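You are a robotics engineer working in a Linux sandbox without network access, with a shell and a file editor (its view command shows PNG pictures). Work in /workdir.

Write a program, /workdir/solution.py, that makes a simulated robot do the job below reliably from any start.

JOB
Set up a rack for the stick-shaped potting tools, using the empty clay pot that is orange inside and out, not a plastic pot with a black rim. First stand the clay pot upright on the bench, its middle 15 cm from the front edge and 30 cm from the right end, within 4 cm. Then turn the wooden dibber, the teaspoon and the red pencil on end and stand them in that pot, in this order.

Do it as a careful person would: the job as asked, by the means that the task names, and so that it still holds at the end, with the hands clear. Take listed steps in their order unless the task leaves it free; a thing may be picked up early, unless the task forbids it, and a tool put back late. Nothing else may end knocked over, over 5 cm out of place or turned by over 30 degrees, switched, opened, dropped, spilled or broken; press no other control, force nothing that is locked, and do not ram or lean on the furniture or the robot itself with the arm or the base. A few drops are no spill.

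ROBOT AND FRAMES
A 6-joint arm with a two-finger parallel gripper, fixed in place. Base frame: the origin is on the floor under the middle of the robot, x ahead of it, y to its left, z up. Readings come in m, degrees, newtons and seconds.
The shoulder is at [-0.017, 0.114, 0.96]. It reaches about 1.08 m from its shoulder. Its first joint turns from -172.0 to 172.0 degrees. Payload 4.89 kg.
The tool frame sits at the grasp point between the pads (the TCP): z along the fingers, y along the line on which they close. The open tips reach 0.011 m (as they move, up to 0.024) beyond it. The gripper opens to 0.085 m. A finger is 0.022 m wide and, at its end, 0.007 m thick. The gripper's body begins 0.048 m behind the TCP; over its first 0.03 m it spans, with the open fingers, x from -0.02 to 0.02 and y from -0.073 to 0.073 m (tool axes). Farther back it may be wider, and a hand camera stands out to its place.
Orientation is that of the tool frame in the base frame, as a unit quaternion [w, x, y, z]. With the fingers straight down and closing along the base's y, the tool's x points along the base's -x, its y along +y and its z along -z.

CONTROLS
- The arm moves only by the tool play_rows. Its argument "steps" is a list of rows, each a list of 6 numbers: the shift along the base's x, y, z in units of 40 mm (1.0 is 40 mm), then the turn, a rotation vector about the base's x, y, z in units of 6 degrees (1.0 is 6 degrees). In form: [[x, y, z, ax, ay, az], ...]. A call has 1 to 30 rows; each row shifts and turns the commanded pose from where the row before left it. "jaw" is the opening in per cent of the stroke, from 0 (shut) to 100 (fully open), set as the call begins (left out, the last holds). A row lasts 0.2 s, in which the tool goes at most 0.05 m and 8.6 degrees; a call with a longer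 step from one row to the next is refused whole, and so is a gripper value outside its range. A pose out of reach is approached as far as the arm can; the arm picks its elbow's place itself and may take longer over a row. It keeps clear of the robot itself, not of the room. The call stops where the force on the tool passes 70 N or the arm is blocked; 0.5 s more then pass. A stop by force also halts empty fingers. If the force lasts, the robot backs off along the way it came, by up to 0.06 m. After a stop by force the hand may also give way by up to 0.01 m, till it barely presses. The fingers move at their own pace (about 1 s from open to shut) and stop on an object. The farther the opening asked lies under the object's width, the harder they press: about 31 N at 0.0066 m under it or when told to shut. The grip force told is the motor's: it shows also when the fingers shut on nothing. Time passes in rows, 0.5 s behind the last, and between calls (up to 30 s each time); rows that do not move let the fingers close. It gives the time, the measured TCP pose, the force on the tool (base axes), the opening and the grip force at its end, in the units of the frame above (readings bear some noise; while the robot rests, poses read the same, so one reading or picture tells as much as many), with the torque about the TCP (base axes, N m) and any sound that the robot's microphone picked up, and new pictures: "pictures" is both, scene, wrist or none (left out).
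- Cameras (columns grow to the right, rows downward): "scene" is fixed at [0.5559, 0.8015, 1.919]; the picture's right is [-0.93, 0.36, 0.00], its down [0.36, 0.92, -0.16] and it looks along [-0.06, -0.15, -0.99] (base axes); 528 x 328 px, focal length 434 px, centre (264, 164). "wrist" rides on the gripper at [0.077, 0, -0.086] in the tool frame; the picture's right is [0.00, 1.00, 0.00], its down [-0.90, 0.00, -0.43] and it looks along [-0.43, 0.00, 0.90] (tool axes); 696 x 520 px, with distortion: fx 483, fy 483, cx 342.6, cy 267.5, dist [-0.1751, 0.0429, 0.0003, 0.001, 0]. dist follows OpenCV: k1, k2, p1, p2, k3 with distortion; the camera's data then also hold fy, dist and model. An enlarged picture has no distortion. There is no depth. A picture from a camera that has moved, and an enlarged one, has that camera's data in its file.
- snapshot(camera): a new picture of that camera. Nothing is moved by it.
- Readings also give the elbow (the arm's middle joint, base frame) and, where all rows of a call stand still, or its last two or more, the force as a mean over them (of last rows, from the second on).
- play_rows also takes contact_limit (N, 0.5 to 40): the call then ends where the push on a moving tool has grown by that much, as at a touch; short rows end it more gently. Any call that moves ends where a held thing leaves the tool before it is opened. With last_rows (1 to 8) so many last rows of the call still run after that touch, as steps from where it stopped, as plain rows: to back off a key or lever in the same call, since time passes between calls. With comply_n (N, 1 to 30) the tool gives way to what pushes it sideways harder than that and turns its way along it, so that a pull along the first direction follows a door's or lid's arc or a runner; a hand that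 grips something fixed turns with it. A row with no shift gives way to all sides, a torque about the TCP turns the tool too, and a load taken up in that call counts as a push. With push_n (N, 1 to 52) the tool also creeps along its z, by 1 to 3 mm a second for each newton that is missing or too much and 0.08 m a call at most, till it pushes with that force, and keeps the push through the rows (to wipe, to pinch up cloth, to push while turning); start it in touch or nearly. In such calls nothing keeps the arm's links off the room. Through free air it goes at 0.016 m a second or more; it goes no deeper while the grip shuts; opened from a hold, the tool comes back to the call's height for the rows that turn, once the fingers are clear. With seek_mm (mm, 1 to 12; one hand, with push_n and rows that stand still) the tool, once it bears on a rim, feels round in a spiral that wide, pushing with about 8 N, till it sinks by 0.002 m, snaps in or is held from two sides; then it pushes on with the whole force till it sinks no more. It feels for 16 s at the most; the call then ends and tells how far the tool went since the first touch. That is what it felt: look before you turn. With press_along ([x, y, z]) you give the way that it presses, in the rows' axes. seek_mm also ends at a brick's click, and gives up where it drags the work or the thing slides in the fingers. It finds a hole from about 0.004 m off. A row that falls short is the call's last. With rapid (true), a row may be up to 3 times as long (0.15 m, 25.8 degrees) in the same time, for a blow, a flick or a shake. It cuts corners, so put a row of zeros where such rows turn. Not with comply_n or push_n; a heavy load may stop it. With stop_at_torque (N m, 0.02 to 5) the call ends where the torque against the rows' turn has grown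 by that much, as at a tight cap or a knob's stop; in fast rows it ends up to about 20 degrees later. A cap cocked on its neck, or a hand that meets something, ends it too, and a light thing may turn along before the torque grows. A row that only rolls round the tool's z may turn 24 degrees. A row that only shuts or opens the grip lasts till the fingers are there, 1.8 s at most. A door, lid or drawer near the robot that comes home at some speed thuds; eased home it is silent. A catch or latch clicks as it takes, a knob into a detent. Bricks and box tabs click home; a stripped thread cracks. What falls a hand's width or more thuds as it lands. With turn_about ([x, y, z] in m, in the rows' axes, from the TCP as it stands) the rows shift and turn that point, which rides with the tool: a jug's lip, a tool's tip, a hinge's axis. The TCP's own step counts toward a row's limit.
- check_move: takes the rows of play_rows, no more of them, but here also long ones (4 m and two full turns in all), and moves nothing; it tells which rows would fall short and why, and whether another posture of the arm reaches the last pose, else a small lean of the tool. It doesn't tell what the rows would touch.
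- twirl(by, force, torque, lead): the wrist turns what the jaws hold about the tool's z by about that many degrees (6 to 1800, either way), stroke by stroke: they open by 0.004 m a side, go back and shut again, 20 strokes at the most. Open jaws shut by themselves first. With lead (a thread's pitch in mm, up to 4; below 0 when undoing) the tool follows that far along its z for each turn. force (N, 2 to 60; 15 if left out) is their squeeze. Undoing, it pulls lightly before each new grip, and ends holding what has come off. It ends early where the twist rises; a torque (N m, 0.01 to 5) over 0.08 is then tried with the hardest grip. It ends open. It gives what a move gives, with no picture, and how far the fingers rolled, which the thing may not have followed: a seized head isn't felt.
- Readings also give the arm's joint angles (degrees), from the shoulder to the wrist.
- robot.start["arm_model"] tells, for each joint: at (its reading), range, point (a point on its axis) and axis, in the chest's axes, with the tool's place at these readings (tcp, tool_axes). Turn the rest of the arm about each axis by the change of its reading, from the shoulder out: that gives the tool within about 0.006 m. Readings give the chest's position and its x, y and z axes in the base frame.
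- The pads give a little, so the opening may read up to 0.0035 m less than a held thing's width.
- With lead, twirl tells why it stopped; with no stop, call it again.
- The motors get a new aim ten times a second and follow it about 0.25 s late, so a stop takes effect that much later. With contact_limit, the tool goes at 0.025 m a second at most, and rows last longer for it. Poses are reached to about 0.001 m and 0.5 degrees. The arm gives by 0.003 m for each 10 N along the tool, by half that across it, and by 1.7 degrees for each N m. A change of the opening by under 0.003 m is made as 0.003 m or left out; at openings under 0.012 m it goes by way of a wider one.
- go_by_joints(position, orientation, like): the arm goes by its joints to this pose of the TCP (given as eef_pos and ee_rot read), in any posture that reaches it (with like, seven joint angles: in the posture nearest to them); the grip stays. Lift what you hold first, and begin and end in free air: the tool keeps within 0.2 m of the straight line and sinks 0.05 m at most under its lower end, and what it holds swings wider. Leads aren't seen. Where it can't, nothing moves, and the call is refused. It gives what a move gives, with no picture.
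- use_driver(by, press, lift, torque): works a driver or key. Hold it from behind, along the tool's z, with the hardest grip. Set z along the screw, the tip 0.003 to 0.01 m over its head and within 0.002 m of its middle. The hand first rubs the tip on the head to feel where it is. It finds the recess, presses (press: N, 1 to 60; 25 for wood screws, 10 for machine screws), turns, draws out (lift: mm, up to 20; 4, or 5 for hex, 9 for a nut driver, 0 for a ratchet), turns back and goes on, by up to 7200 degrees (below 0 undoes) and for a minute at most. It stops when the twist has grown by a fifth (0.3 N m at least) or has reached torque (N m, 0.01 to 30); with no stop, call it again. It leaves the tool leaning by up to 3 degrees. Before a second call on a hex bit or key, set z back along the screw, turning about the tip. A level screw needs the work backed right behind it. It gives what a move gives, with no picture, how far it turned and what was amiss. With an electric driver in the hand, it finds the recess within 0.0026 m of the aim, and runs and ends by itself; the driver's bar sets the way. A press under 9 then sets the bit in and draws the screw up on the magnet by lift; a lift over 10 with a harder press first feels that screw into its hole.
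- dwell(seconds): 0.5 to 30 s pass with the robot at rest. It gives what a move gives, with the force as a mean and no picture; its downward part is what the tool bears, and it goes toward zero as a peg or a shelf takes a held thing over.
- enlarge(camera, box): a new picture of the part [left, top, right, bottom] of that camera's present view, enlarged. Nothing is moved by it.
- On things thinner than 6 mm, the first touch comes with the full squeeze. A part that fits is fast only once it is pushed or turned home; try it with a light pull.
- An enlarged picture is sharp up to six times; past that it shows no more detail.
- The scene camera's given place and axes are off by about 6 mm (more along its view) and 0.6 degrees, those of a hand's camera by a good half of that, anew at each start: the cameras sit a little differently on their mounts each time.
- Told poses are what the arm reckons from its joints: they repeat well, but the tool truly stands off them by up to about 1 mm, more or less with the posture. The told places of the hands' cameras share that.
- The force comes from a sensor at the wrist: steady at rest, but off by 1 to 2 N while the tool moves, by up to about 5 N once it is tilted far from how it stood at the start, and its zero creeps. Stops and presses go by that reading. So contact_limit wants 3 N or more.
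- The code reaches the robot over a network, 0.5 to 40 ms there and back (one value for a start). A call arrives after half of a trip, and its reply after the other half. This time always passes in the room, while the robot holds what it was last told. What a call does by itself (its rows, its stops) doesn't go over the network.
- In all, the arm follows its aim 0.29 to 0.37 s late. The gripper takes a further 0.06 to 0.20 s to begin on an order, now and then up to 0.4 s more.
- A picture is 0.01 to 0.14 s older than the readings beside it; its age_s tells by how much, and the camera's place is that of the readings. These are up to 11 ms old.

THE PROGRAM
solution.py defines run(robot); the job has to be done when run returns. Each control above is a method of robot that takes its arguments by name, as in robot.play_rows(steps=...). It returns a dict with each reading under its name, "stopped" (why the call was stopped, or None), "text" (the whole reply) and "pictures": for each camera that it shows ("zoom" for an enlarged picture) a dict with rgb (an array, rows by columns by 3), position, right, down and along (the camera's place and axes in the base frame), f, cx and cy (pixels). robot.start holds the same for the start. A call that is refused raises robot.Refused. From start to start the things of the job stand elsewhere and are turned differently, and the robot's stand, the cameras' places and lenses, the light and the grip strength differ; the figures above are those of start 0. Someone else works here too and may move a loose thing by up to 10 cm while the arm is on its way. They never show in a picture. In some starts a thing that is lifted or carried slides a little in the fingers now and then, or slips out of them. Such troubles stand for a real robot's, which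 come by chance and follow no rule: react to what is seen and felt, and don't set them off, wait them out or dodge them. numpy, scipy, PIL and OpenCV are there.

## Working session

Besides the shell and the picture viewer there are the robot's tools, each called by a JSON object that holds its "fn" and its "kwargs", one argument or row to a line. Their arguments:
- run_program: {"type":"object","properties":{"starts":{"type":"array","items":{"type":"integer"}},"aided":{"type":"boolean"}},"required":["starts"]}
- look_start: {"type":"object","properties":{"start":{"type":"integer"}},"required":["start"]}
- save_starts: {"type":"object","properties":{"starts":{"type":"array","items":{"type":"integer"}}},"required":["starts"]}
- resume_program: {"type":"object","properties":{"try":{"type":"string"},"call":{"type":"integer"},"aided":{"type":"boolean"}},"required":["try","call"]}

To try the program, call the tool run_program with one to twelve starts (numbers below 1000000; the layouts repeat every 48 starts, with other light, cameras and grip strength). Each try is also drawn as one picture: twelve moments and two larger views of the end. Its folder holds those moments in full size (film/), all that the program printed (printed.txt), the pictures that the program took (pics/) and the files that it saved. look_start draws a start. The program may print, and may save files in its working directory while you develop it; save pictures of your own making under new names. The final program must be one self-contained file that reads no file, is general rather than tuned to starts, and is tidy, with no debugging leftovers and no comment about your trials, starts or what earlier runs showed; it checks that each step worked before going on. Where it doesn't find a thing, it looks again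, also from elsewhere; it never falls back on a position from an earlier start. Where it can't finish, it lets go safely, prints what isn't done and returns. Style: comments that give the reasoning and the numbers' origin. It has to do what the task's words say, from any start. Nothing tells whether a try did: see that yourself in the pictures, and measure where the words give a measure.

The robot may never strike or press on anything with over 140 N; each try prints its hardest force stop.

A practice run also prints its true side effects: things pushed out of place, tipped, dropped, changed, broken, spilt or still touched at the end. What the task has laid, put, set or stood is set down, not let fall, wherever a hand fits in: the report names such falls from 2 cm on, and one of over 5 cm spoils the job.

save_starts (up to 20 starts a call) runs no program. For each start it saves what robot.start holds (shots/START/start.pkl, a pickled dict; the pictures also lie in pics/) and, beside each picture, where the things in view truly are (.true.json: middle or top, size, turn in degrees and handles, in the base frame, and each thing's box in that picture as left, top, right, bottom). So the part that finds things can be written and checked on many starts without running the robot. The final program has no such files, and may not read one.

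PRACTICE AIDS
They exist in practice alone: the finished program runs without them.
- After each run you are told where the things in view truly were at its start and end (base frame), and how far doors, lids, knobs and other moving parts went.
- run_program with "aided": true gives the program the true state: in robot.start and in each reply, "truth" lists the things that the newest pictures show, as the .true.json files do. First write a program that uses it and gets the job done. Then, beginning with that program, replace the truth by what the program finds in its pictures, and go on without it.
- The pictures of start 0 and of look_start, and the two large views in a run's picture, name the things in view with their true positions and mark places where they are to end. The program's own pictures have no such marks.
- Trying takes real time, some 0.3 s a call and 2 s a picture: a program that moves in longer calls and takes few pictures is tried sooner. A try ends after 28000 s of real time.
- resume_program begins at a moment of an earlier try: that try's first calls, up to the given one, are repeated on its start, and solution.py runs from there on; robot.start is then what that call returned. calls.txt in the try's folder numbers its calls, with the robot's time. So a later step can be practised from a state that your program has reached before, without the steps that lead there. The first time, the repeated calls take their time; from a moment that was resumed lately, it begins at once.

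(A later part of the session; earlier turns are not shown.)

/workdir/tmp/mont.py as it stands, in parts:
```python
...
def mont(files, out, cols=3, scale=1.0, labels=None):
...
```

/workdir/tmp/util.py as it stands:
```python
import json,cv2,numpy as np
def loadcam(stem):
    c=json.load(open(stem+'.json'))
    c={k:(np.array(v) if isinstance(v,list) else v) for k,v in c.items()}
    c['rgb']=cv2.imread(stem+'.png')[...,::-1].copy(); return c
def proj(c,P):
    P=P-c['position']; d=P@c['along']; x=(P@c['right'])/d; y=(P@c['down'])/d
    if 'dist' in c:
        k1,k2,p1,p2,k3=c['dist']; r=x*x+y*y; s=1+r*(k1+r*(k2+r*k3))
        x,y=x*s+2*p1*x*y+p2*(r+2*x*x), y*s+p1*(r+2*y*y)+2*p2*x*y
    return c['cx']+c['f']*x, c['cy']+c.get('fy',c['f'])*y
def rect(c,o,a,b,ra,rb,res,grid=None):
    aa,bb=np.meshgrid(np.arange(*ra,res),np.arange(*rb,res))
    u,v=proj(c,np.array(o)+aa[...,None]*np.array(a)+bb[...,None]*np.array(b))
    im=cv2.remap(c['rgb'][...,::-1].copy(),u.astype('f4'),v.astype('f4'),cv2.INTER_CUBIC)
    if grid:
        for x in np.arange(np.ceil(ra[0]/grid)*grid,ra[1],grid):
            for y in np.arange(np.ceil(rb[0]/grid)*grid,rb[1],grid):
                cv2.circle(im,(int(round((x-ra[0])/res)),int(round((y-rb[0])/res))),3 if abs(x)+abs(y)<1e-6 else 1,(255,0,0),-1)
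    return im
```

View /workdir/tmp/a.png

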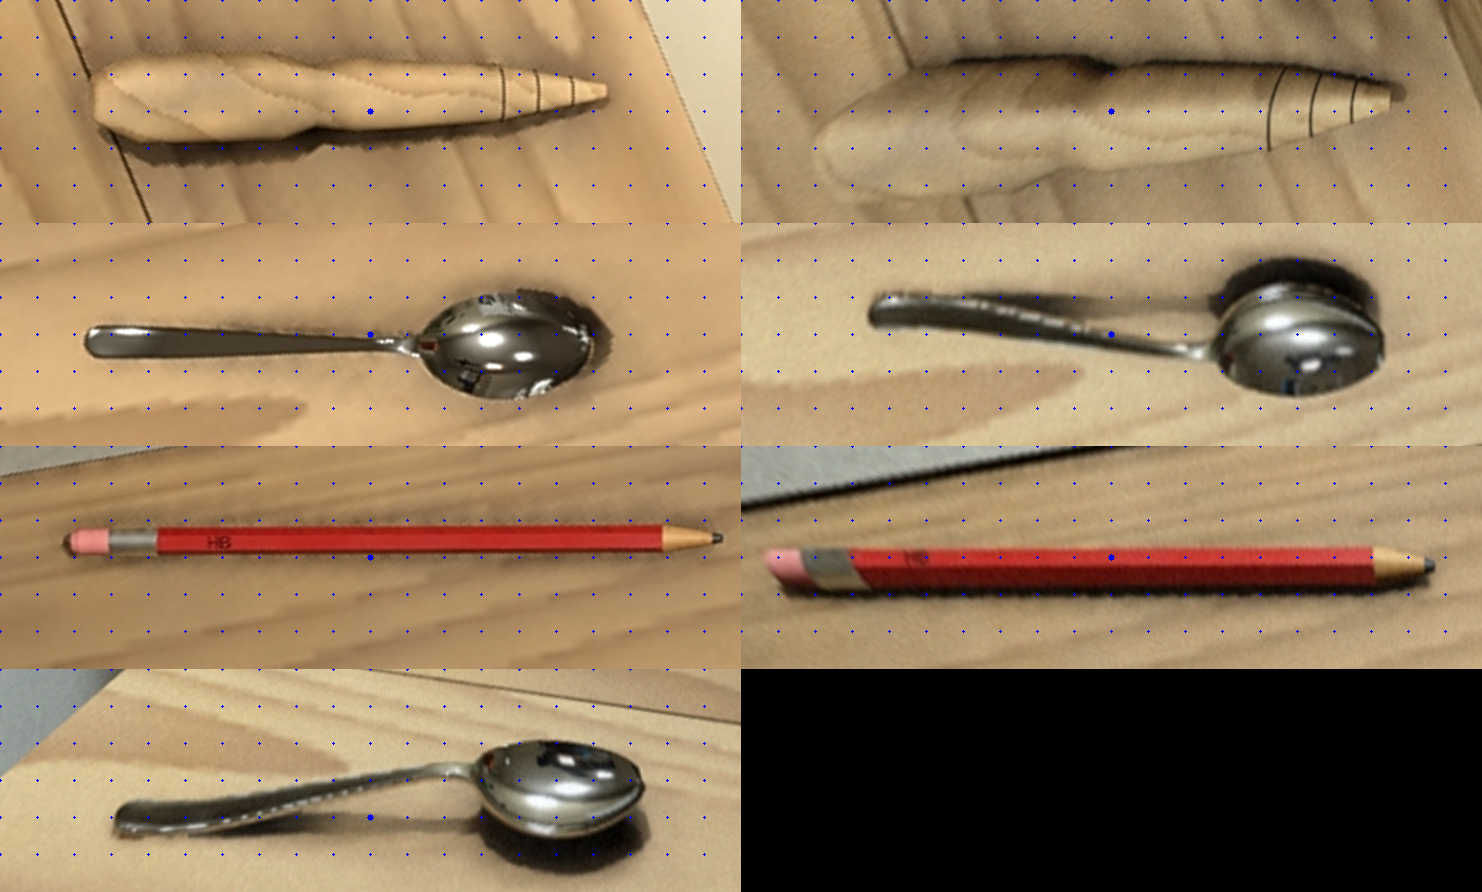

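View /workdir/tmp/b.png

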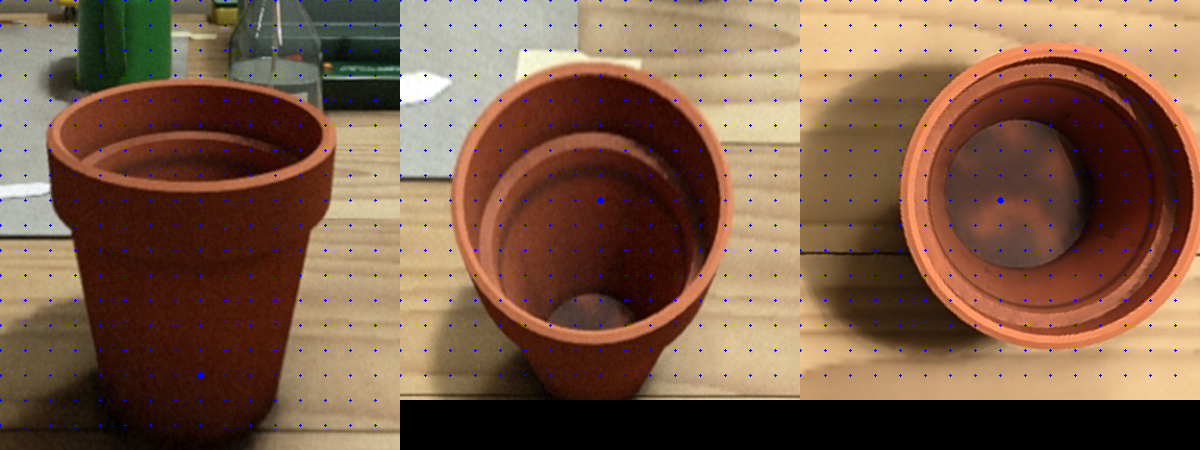

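```bash
mkdir -p /workdir/src; cd /workdir; cat > src/10_geometry.py <<'E'
import itertools

import cv2
import numpy as np
from scipy import ndimage, optimize
from scipy.spatial.transform import Rotation

UP = np.array([0.0, 0.0, 1.0])


# ---------------------------------------------------------------------------------------------
# Small geometry helpers. Lengths are in metres, angles in degrees; all take stacked arguments.
# ---------------------------------------------------------------------------------------------

def dot(a, b):
    return np.sum(a * b, axis=-1)


def norm(a):
    return np.linalg.norm(a, axis=-1)


def unit(a):
    return a / np.maximum(norm(a), 1e-9)[..., None]


def sin(angle):
    return np.sin(np.radians(angle))


def cos(angle):
    return np.cos(np.radians(angle))


def atan2(y, x):
    return np.degrees(np.arctan2(y, x))


def wrap(angle):
    return (angle + 180.0) % 360.0 - 180.0


def heading(angle):
    """The level unit vector at this angle from the base's x."""
    return np.stack([cos(angle), sin(angle), np.zeros(np.shape(angle))], axis=-1)


def mix(a, b, angle):
    """The unit vector a, turned by this angle toward the unit vector b square to it."""
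    return a * cos(angle)[..., None] + b * sin(angle)[..., None]


def frame(y, z):
    """The rotation matrix with these y and z axes."""
    y, z = np.broadcast_arrays(y, z)
    return np.stack([np.cross(y, z), y, z], axis=-1)


def apply(R, v):
    return np.einsum("...ij,...j->...i", R, v)


def combos(*choices):
    """Every combination of the choices, as one flat array for each."""
    return [a.ravel() for a in np.meshgrid(*choices, indexing="ij")]


def segment_distance(points, a, b):
    """Distance of points from the segment a-b, and the share of the way at which it is least."""
    share = np.clip(dot(points - a, b - a) / dot(b - a, b - a), 0.0, 1.0)
    return norm(points - a - share[..., None] * (b - a)), share


E
cat > src/20_arm.py <<'E'
# ---------------------------------------------------------------------------------------------
# The arm and the hand
# ---------------------------------------------------------------------------------------------

STROKE = 0.085       # the gripper's full opening
PAD_HALF = 0.011     # half a finger's width


def tip_length(gap):
    """How far the fingertips reach beyond the TCP at an opening (felt against a flat top)."""
    return np.interp(gap, [0.017, 0.030, 0.047, 0.064, 0.085],
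                     [0.0240, 0.0235, 0.0215, 0.0179, 0.0108])


def tip_depth(R, gap):
    """How far the lowest corner of the fingertips (0.007 thick) lies under the TCP."""
    return (-R[..., 2, 2] * tip_length(gap) + np.abs(R[..., 2, 0]) * PAD_HALF
            + np.abs(R[..., 2, 1]) * (gap / 2 + 0.007))


def hand_balls(gap):
    """The hand as rows of (x, y, z, radius) in the tool frame: (the fingers, all the rest).

    The outline is read from enlarged pictures of the hand."""
    tip, half = tip_length(gap), gap / 2
    fingers, body = [], []
    for side in (-1, 1):
        for x in (-0.0075, 0.0, 0.0075):
            fingers.append((x, side * (half + 0.0035), tip - 0.0035, 0.0045))
        for x, back in itertools.product((-0.005, 0.005), (0.012, 0.022, 0.032)):
            fingers.append((x, side * (half + 0.0065), tip - back, 0.0075))
        body += [(0, side * (half + 0.010), tip - 0.044, 0.016),            # the linkage
                 (0, side * (half + 0.024), tip - 0.050, 0.015),
                 (0, side * (0.038 + 0.28 * gap), -0.045 - 0.15 * gap, 0.016),
                 (0, side * (0.052 + 0.16 * gap), -0.066 - 0.20 * gap, 0.016),
                 (0, side * (0.008 + 0.20 * gap), -0.045, 0.021),
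                 (0, side * 0.018, -0.068, 0.024), (0, side * 0.022, -0.090, 0.024),  # the palm
                 (side * 0.020, 0, -0.113, 0.022), (0, side * 0.020, -0.113, 0.022)]
    body += [(0, 0, z, 0.043) for z in (-0.135, -0.17, -0.205)]             # the round neck
    body += [(-0.038, 0, -0.092, 0.024), (-0.038, 0, -0.110, 0.024),        # a box on its back
             (0.083, 0, -0.098, 0.023), (0.055, 0, -0.110, 0.012)]          # camera and bracket
    return np.array(fingers), np.array(body)


class Arm:
    """Closed-form kinematics of the six joints, in the posture it starts in (elbow up)."""

    def __init__(self, start):
        model = start["arm_model"]
        point = np.array(model["point"]) + start["chest position"]
        tcp = np.array(model["tcp"]) + start["chest position"]
        left, along = np.array(model["axis"][1]), np.array(model["axis"][6])
        self.base = point[0]
        self.upper = norm(np.cross(point[3] - point[1], left))
        self.fore = norm(np.cross(point[4] - point[3], left))
        self.side = dot(point[5] - point[0], left)
        self.crank = norm(np.cross(point[6] - point[5], along))
        self.hand = dot(tcp - point[5], along)
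        # Keep 3 degrees off the joints' ends, and away from a straight elbow and a straight
        # wrist, where small steps of the tool need large steps of the joints.
        ranges = np.delete(np.array(model["range"], float), 2, axis=0)
        self.low, self.high = ranges[:, 0] + 3, ranges[:, 1] - 3
        self.low[2], self.low[4], self.high[4] = 9.0, 25.0, 155.0

    def chain(self, q):
        """Elbow, the three wrist housings, and the TCP's place and turn, at joint angles q."""
        q1, q2, q3, q4, q5, q6 = np.moveaxis(q, -1, 0)
        out, left = heading(q1), heading(q1 + 90)
        pitch = q4 - q2 - q3
        elbow = self.base + self.upper * mix(UP, out, q2)
        first = elbow + self.fore * mix(UP, out, q2 + q3)
        second = first + self.side * left
        crank = mix(out, UP, pitch)
        third = second + self.crank * crank
        z = mix(left, mix(-UP, out, pitch), q5)
        x = mix(-crank, np.cross(crank, z), q6)
        return elbow, first, second, third, third + self.hand * z, frame(np.cross(z, x), z)

    def pose(self, q):
        return self.chain(q)[4:]

    def joints(self, p, R):
        """The joint angles for a pose of the TCP, and whether the arm can take them."""
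        z = R[..., 2]
        wrist = p - self.hand * z - self.base
        level = np.maximum(norm(wrist[..., :2]), self.side + 1e-6)
        q1 = atan2(wrist[..., 1], wrist[..., 0]) - np.degrees(np.arcsin(self.side / level))
        out, left = heading(q1), heading(q1 + 90)
        q5 = np.degrees(np.arccos(np.clip(dot(z, left), -1, 1)))
        pitch = atan2(dot(z, out), -z[..., 2])
        crank = mix(out, UP, pitch)
        q6 = atan2(dot(R[..., 0], np.cross(crank, z)), -dot(R[..., 0], crank))
        ahead, high = dot(wrist - self.crank * crank, out), (wrist - self.crank * crank)[..., 2]
        bend = ((ahead ** 2 + high ** 2 - self.upper ** 2 - self.fore ** 2)
                / (2 * self.upper * self.fore))
        q3 = np.degrees(np.arccos(np.clip(bend, -1, 1)))
        q2 = atan2(ahead, high) - atan2(self.fore * sin(q3), self.upper + self.fore * cos(q3))
        q = np.stack([q1, q2, q3, pitch + q2 + q3, q5, q6], axis=-1)
        return q, np.all((q >= self.low) & (q <= self.high), axis=-1) & (np.abs(pitch) < 100)

    def balls(self, q, gap):
        """(centres, radii) of the balls that cover the fingers, and of those for the rest."""
        elbow, first, second, third, p, R = self.chain(q)
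        fingers, body = hand_balls(gap)
        links = [third, third - 0.03 * R[..., 2], second, (first + second) / 2, first]
        links += [first + share * (elbow - first) for share in (0.15, 0.3, 0.45, 0.6, 0.8)]
        fingers_at, body_at = (p[..., None, :] + apply(R[..., None, :, :], part[:, :3])
                               for part in (fingers, body))
        # The wrist housings and the forearm are some 0.09 m thick and end in caps.
        return ((fingers_at, fingers[:, 3]),
                (np.concatenate([body_at, np.stack(links, axis=-2)], axis=-2),
                 np.concatenate([body[:, 3], [0.055, 0.05, 0.065, 0.05, 0.065], [0.05] * 5])))


E
cat > tmp/t1.py <<'E'
import pickle,json
exec(open('src/10_geometry.py').read()+open('src/20_arm.py').read())
st=pickle.load(open('shots/0/start.pkl','rb'))
arm=Arm(st); print(vars(arm))
for p,qt,j in [([0.4625, 0.8577, 0.9181],[0.183, -0.523, 0.824, 0.119],[55.6, 58.2, 0.0, 44.9, 128.0, 85.8, -8.3]),([0.5531, 0.5821, 0.9721],[0.282, -0.364, 0.88, 0.116],[38.4, 28.6, 0.0, 95.9, 159.9, 86.3, -5.4])]:
    R=Rotation.from_quat(np.roll(qt,-1)).as_matrix(); q,ok=arm.joints(np.array(p),R); print(q.round(1),ok,j,arm.pose(q)[0],np.abs(arm.pose(q)[1]-R).max())
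# max reach of the fingertips for a stick at angle g to the radial, by skew and roll
for g in (0,30,45,60,75,90,105,120,135,150):
  line=f'stick {g:3d} deg from radial:'
  for skew,roll in [(0,0),(0,10),(20,10),(30,10),(45,10),(60,10),(45,20)]:
    al,sk,ro,side,r=combos(np.arange(-55,56,5.),np.unique([-skew,0,skew]),np.unique([-roll,0,roll]),[1,-1],np.arange(0.85,1.13,0.005))
    s=heading(70+g+sk); c=np.array([0.06,0,0.8])+heading(70.+0*r)*r[:,None]
    y=mix(np.cross(UP,s),UP,ro); z=mix(np.cross(y,s),s,al); R=frame(y*side[:,None],z)
    p=c-0.02*z; p[:,2]=0.8+tip_depth(R,0.04)
    q,ok=arm.joints(p,R); b=arm.balls(q,0.04)[1]; ok&=(b[0][...,2]-b[1]).min(-1)>0.803
    k=np.argmax(np.where(ok,r,0)); line+=f'  sk{skew} ro{roll}: {r[k]:.3f}({al[k]:.0f})'
  print(line)
E
python3 tmp/t1.py
```

```text
{'base': array([ 5.990e-02, -1.000e-04,  9.601e-01]), 'upper': np.float64(0.42503232407063635), 'fore': np.float64(0.39197566278363516), 'side': np.float64(0.13400217999999997), 'crank': np.float64(0.09999842757276542), 'hand': np.float64(0.24201683), 'low': array([-167.,  -92.,    9.,  -63.,   25., -172.]), 'high': array([167., 109., 161., 270., 155., 172.])}
[ 55.7  58.2  44.9 128.   85.8  -8.2] True [55.6, 58.2, 0.0, 44.9, 128.0, 85.8, -8.3] [0.4625 0.8577 0.9181] 4.440892098500626e-16
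[ 38.4  28.6  95.8 159.8  86.3  -5.3] True [38.4, 28.6, 0.0, 95.9, 159.9, 86.3, -5.4] [0.5531 0.5821 0.9721] 1.942890293094024e-16
stick   0 deg from radial:  sk0 ro0: 1.080(45)  sk0 ro10: 1.090(55)  sk20 ro10: 1.090(55)  sk30 ro10: 1.090(55)  sk45 ro10: 1.090(55)  sk60 ro10: 1.090(55)  sk45 ro20: 1.090(55)
stick  30 deg from radial:  sk0 ro0: 1.070(55)  sk0 ro10: 1.080(55)  sk20 ro10: 1.090(55)  sk30 ro10: 1.090(55)  sk45 ro10: 1.090(55)  sk60 ro10: 1.080(55)  sk45 ro20: 1.095(55)
stick  45 deg from radial:  sk0 ro0: 1.045(55)  sk0 ro10: 1.055(50)  sk20 ro10: 1.085(55)  sk30 ro10: 1.090(55)  sk45 ro10: 1.090(55)  sk60 ro10: 1.090(55)  sk45 ro20: 1.090(55)
stick  60 deg from radial:  sk0 ro0: 1.005(50)  sk0 ro10: 1.025(45)  sk20 ro10: 1.065(50)  sk30 ro10: 1.080(55)  sk45 ro10: 1.090(55)  sk60 ro10: 1.090(55)  sk45 ro20: 1.095(55)
stick  75 deg from radial:  sk0 ro0: 0.950(40)  sk0 ro10: 0.985(30)  sk20 ro10: 1.035(45)  sk30 ro10: 1.055(50)  sk45 ro10: 1.080(55)  sk60 ro10: 1.090(55)  sk45 ro20: 1.085(50)
stick  90 deg from radial:  sk0 ro0: 0.915(-15)  sk0 ro10: 0.960(-10)  sk20 ro10: 1.000(40)  sk30 ro10: 1.025(45)  sk45 ro10: 1.055(50)  sk60 ro10: 1.080(55)  sk45 ro20: 1.070(45)
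stick 105 deg from radial:  sk0 ro0: 0.950(-55)  sk0 ro10: 0.980(-45)  sk20 ro10: 1.025(-50)  sk30 ro10: 1.045(-55)  sk45 ro10: 1.070(-55)  sk60 ro10: 1.090(-55)  sk45 ro20: 1.080(-55)
stick 120 deg from radial:  sk0 ro0: 0.990(-55)  sk0 ro10: 1.015(-50)  sk20 ro10: 1.055(-55)  sk30 ro10: 1.070(-55)  sk45 ro10: 1.090(-55)  sk60 ro10: 1.090(-55)  sk45 ro20: 1.095(-55)
stick 135 deg from radial:  sk0 ro0: 1.030(-55)  sk0 ro10: 1.045(-55)  sk20 ro10: 1.080(-55)  sk30 ro10: 1.090(-55)  sk45 ro10: 1.090(-55)  sk60 ro10: 1.090(-55)  sk45 ro20: 1.090(-55)
stick 150 deg from radial:  sk0 ro0: 1.060(-55)  sk0 ro10: 1.070(-55)  sk20 ro10: 1.090(-55)  sk30 ro10: 1.090(-55)  sk45 ro10: 1.090(-55)  sk60 ro10: 1.080(-55)  sk45 ro20: 1.095(-55)
```

```bash
cd /workdir; python3 -c "
import sys,pickle; sys.path.insert(0,'tmp')
from util import *; from mont import mont
U=np.array([1,-1,0])/2**.5; V=np.array([1,1,0])/2**.5
ims=[]
for s in (14,2,21,3):
    c=loadcam(f'shots/{s}/pics/000_scene'); t=json.load(open(f'shots/{s}/pics/000_scene.true.json'))
    b=np.array([x['top'] for x in t['things'] if x['name']=='potting bench'][0])
    o=b+0.9*U-0.13*V
    ims.append(rect(c,o,U,-V,(-1.35,0.35),(-0.62,0.1),0.002,0.1))
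mont(ims,'tmp/a.png',2)
"
```

```text
(no output)
```

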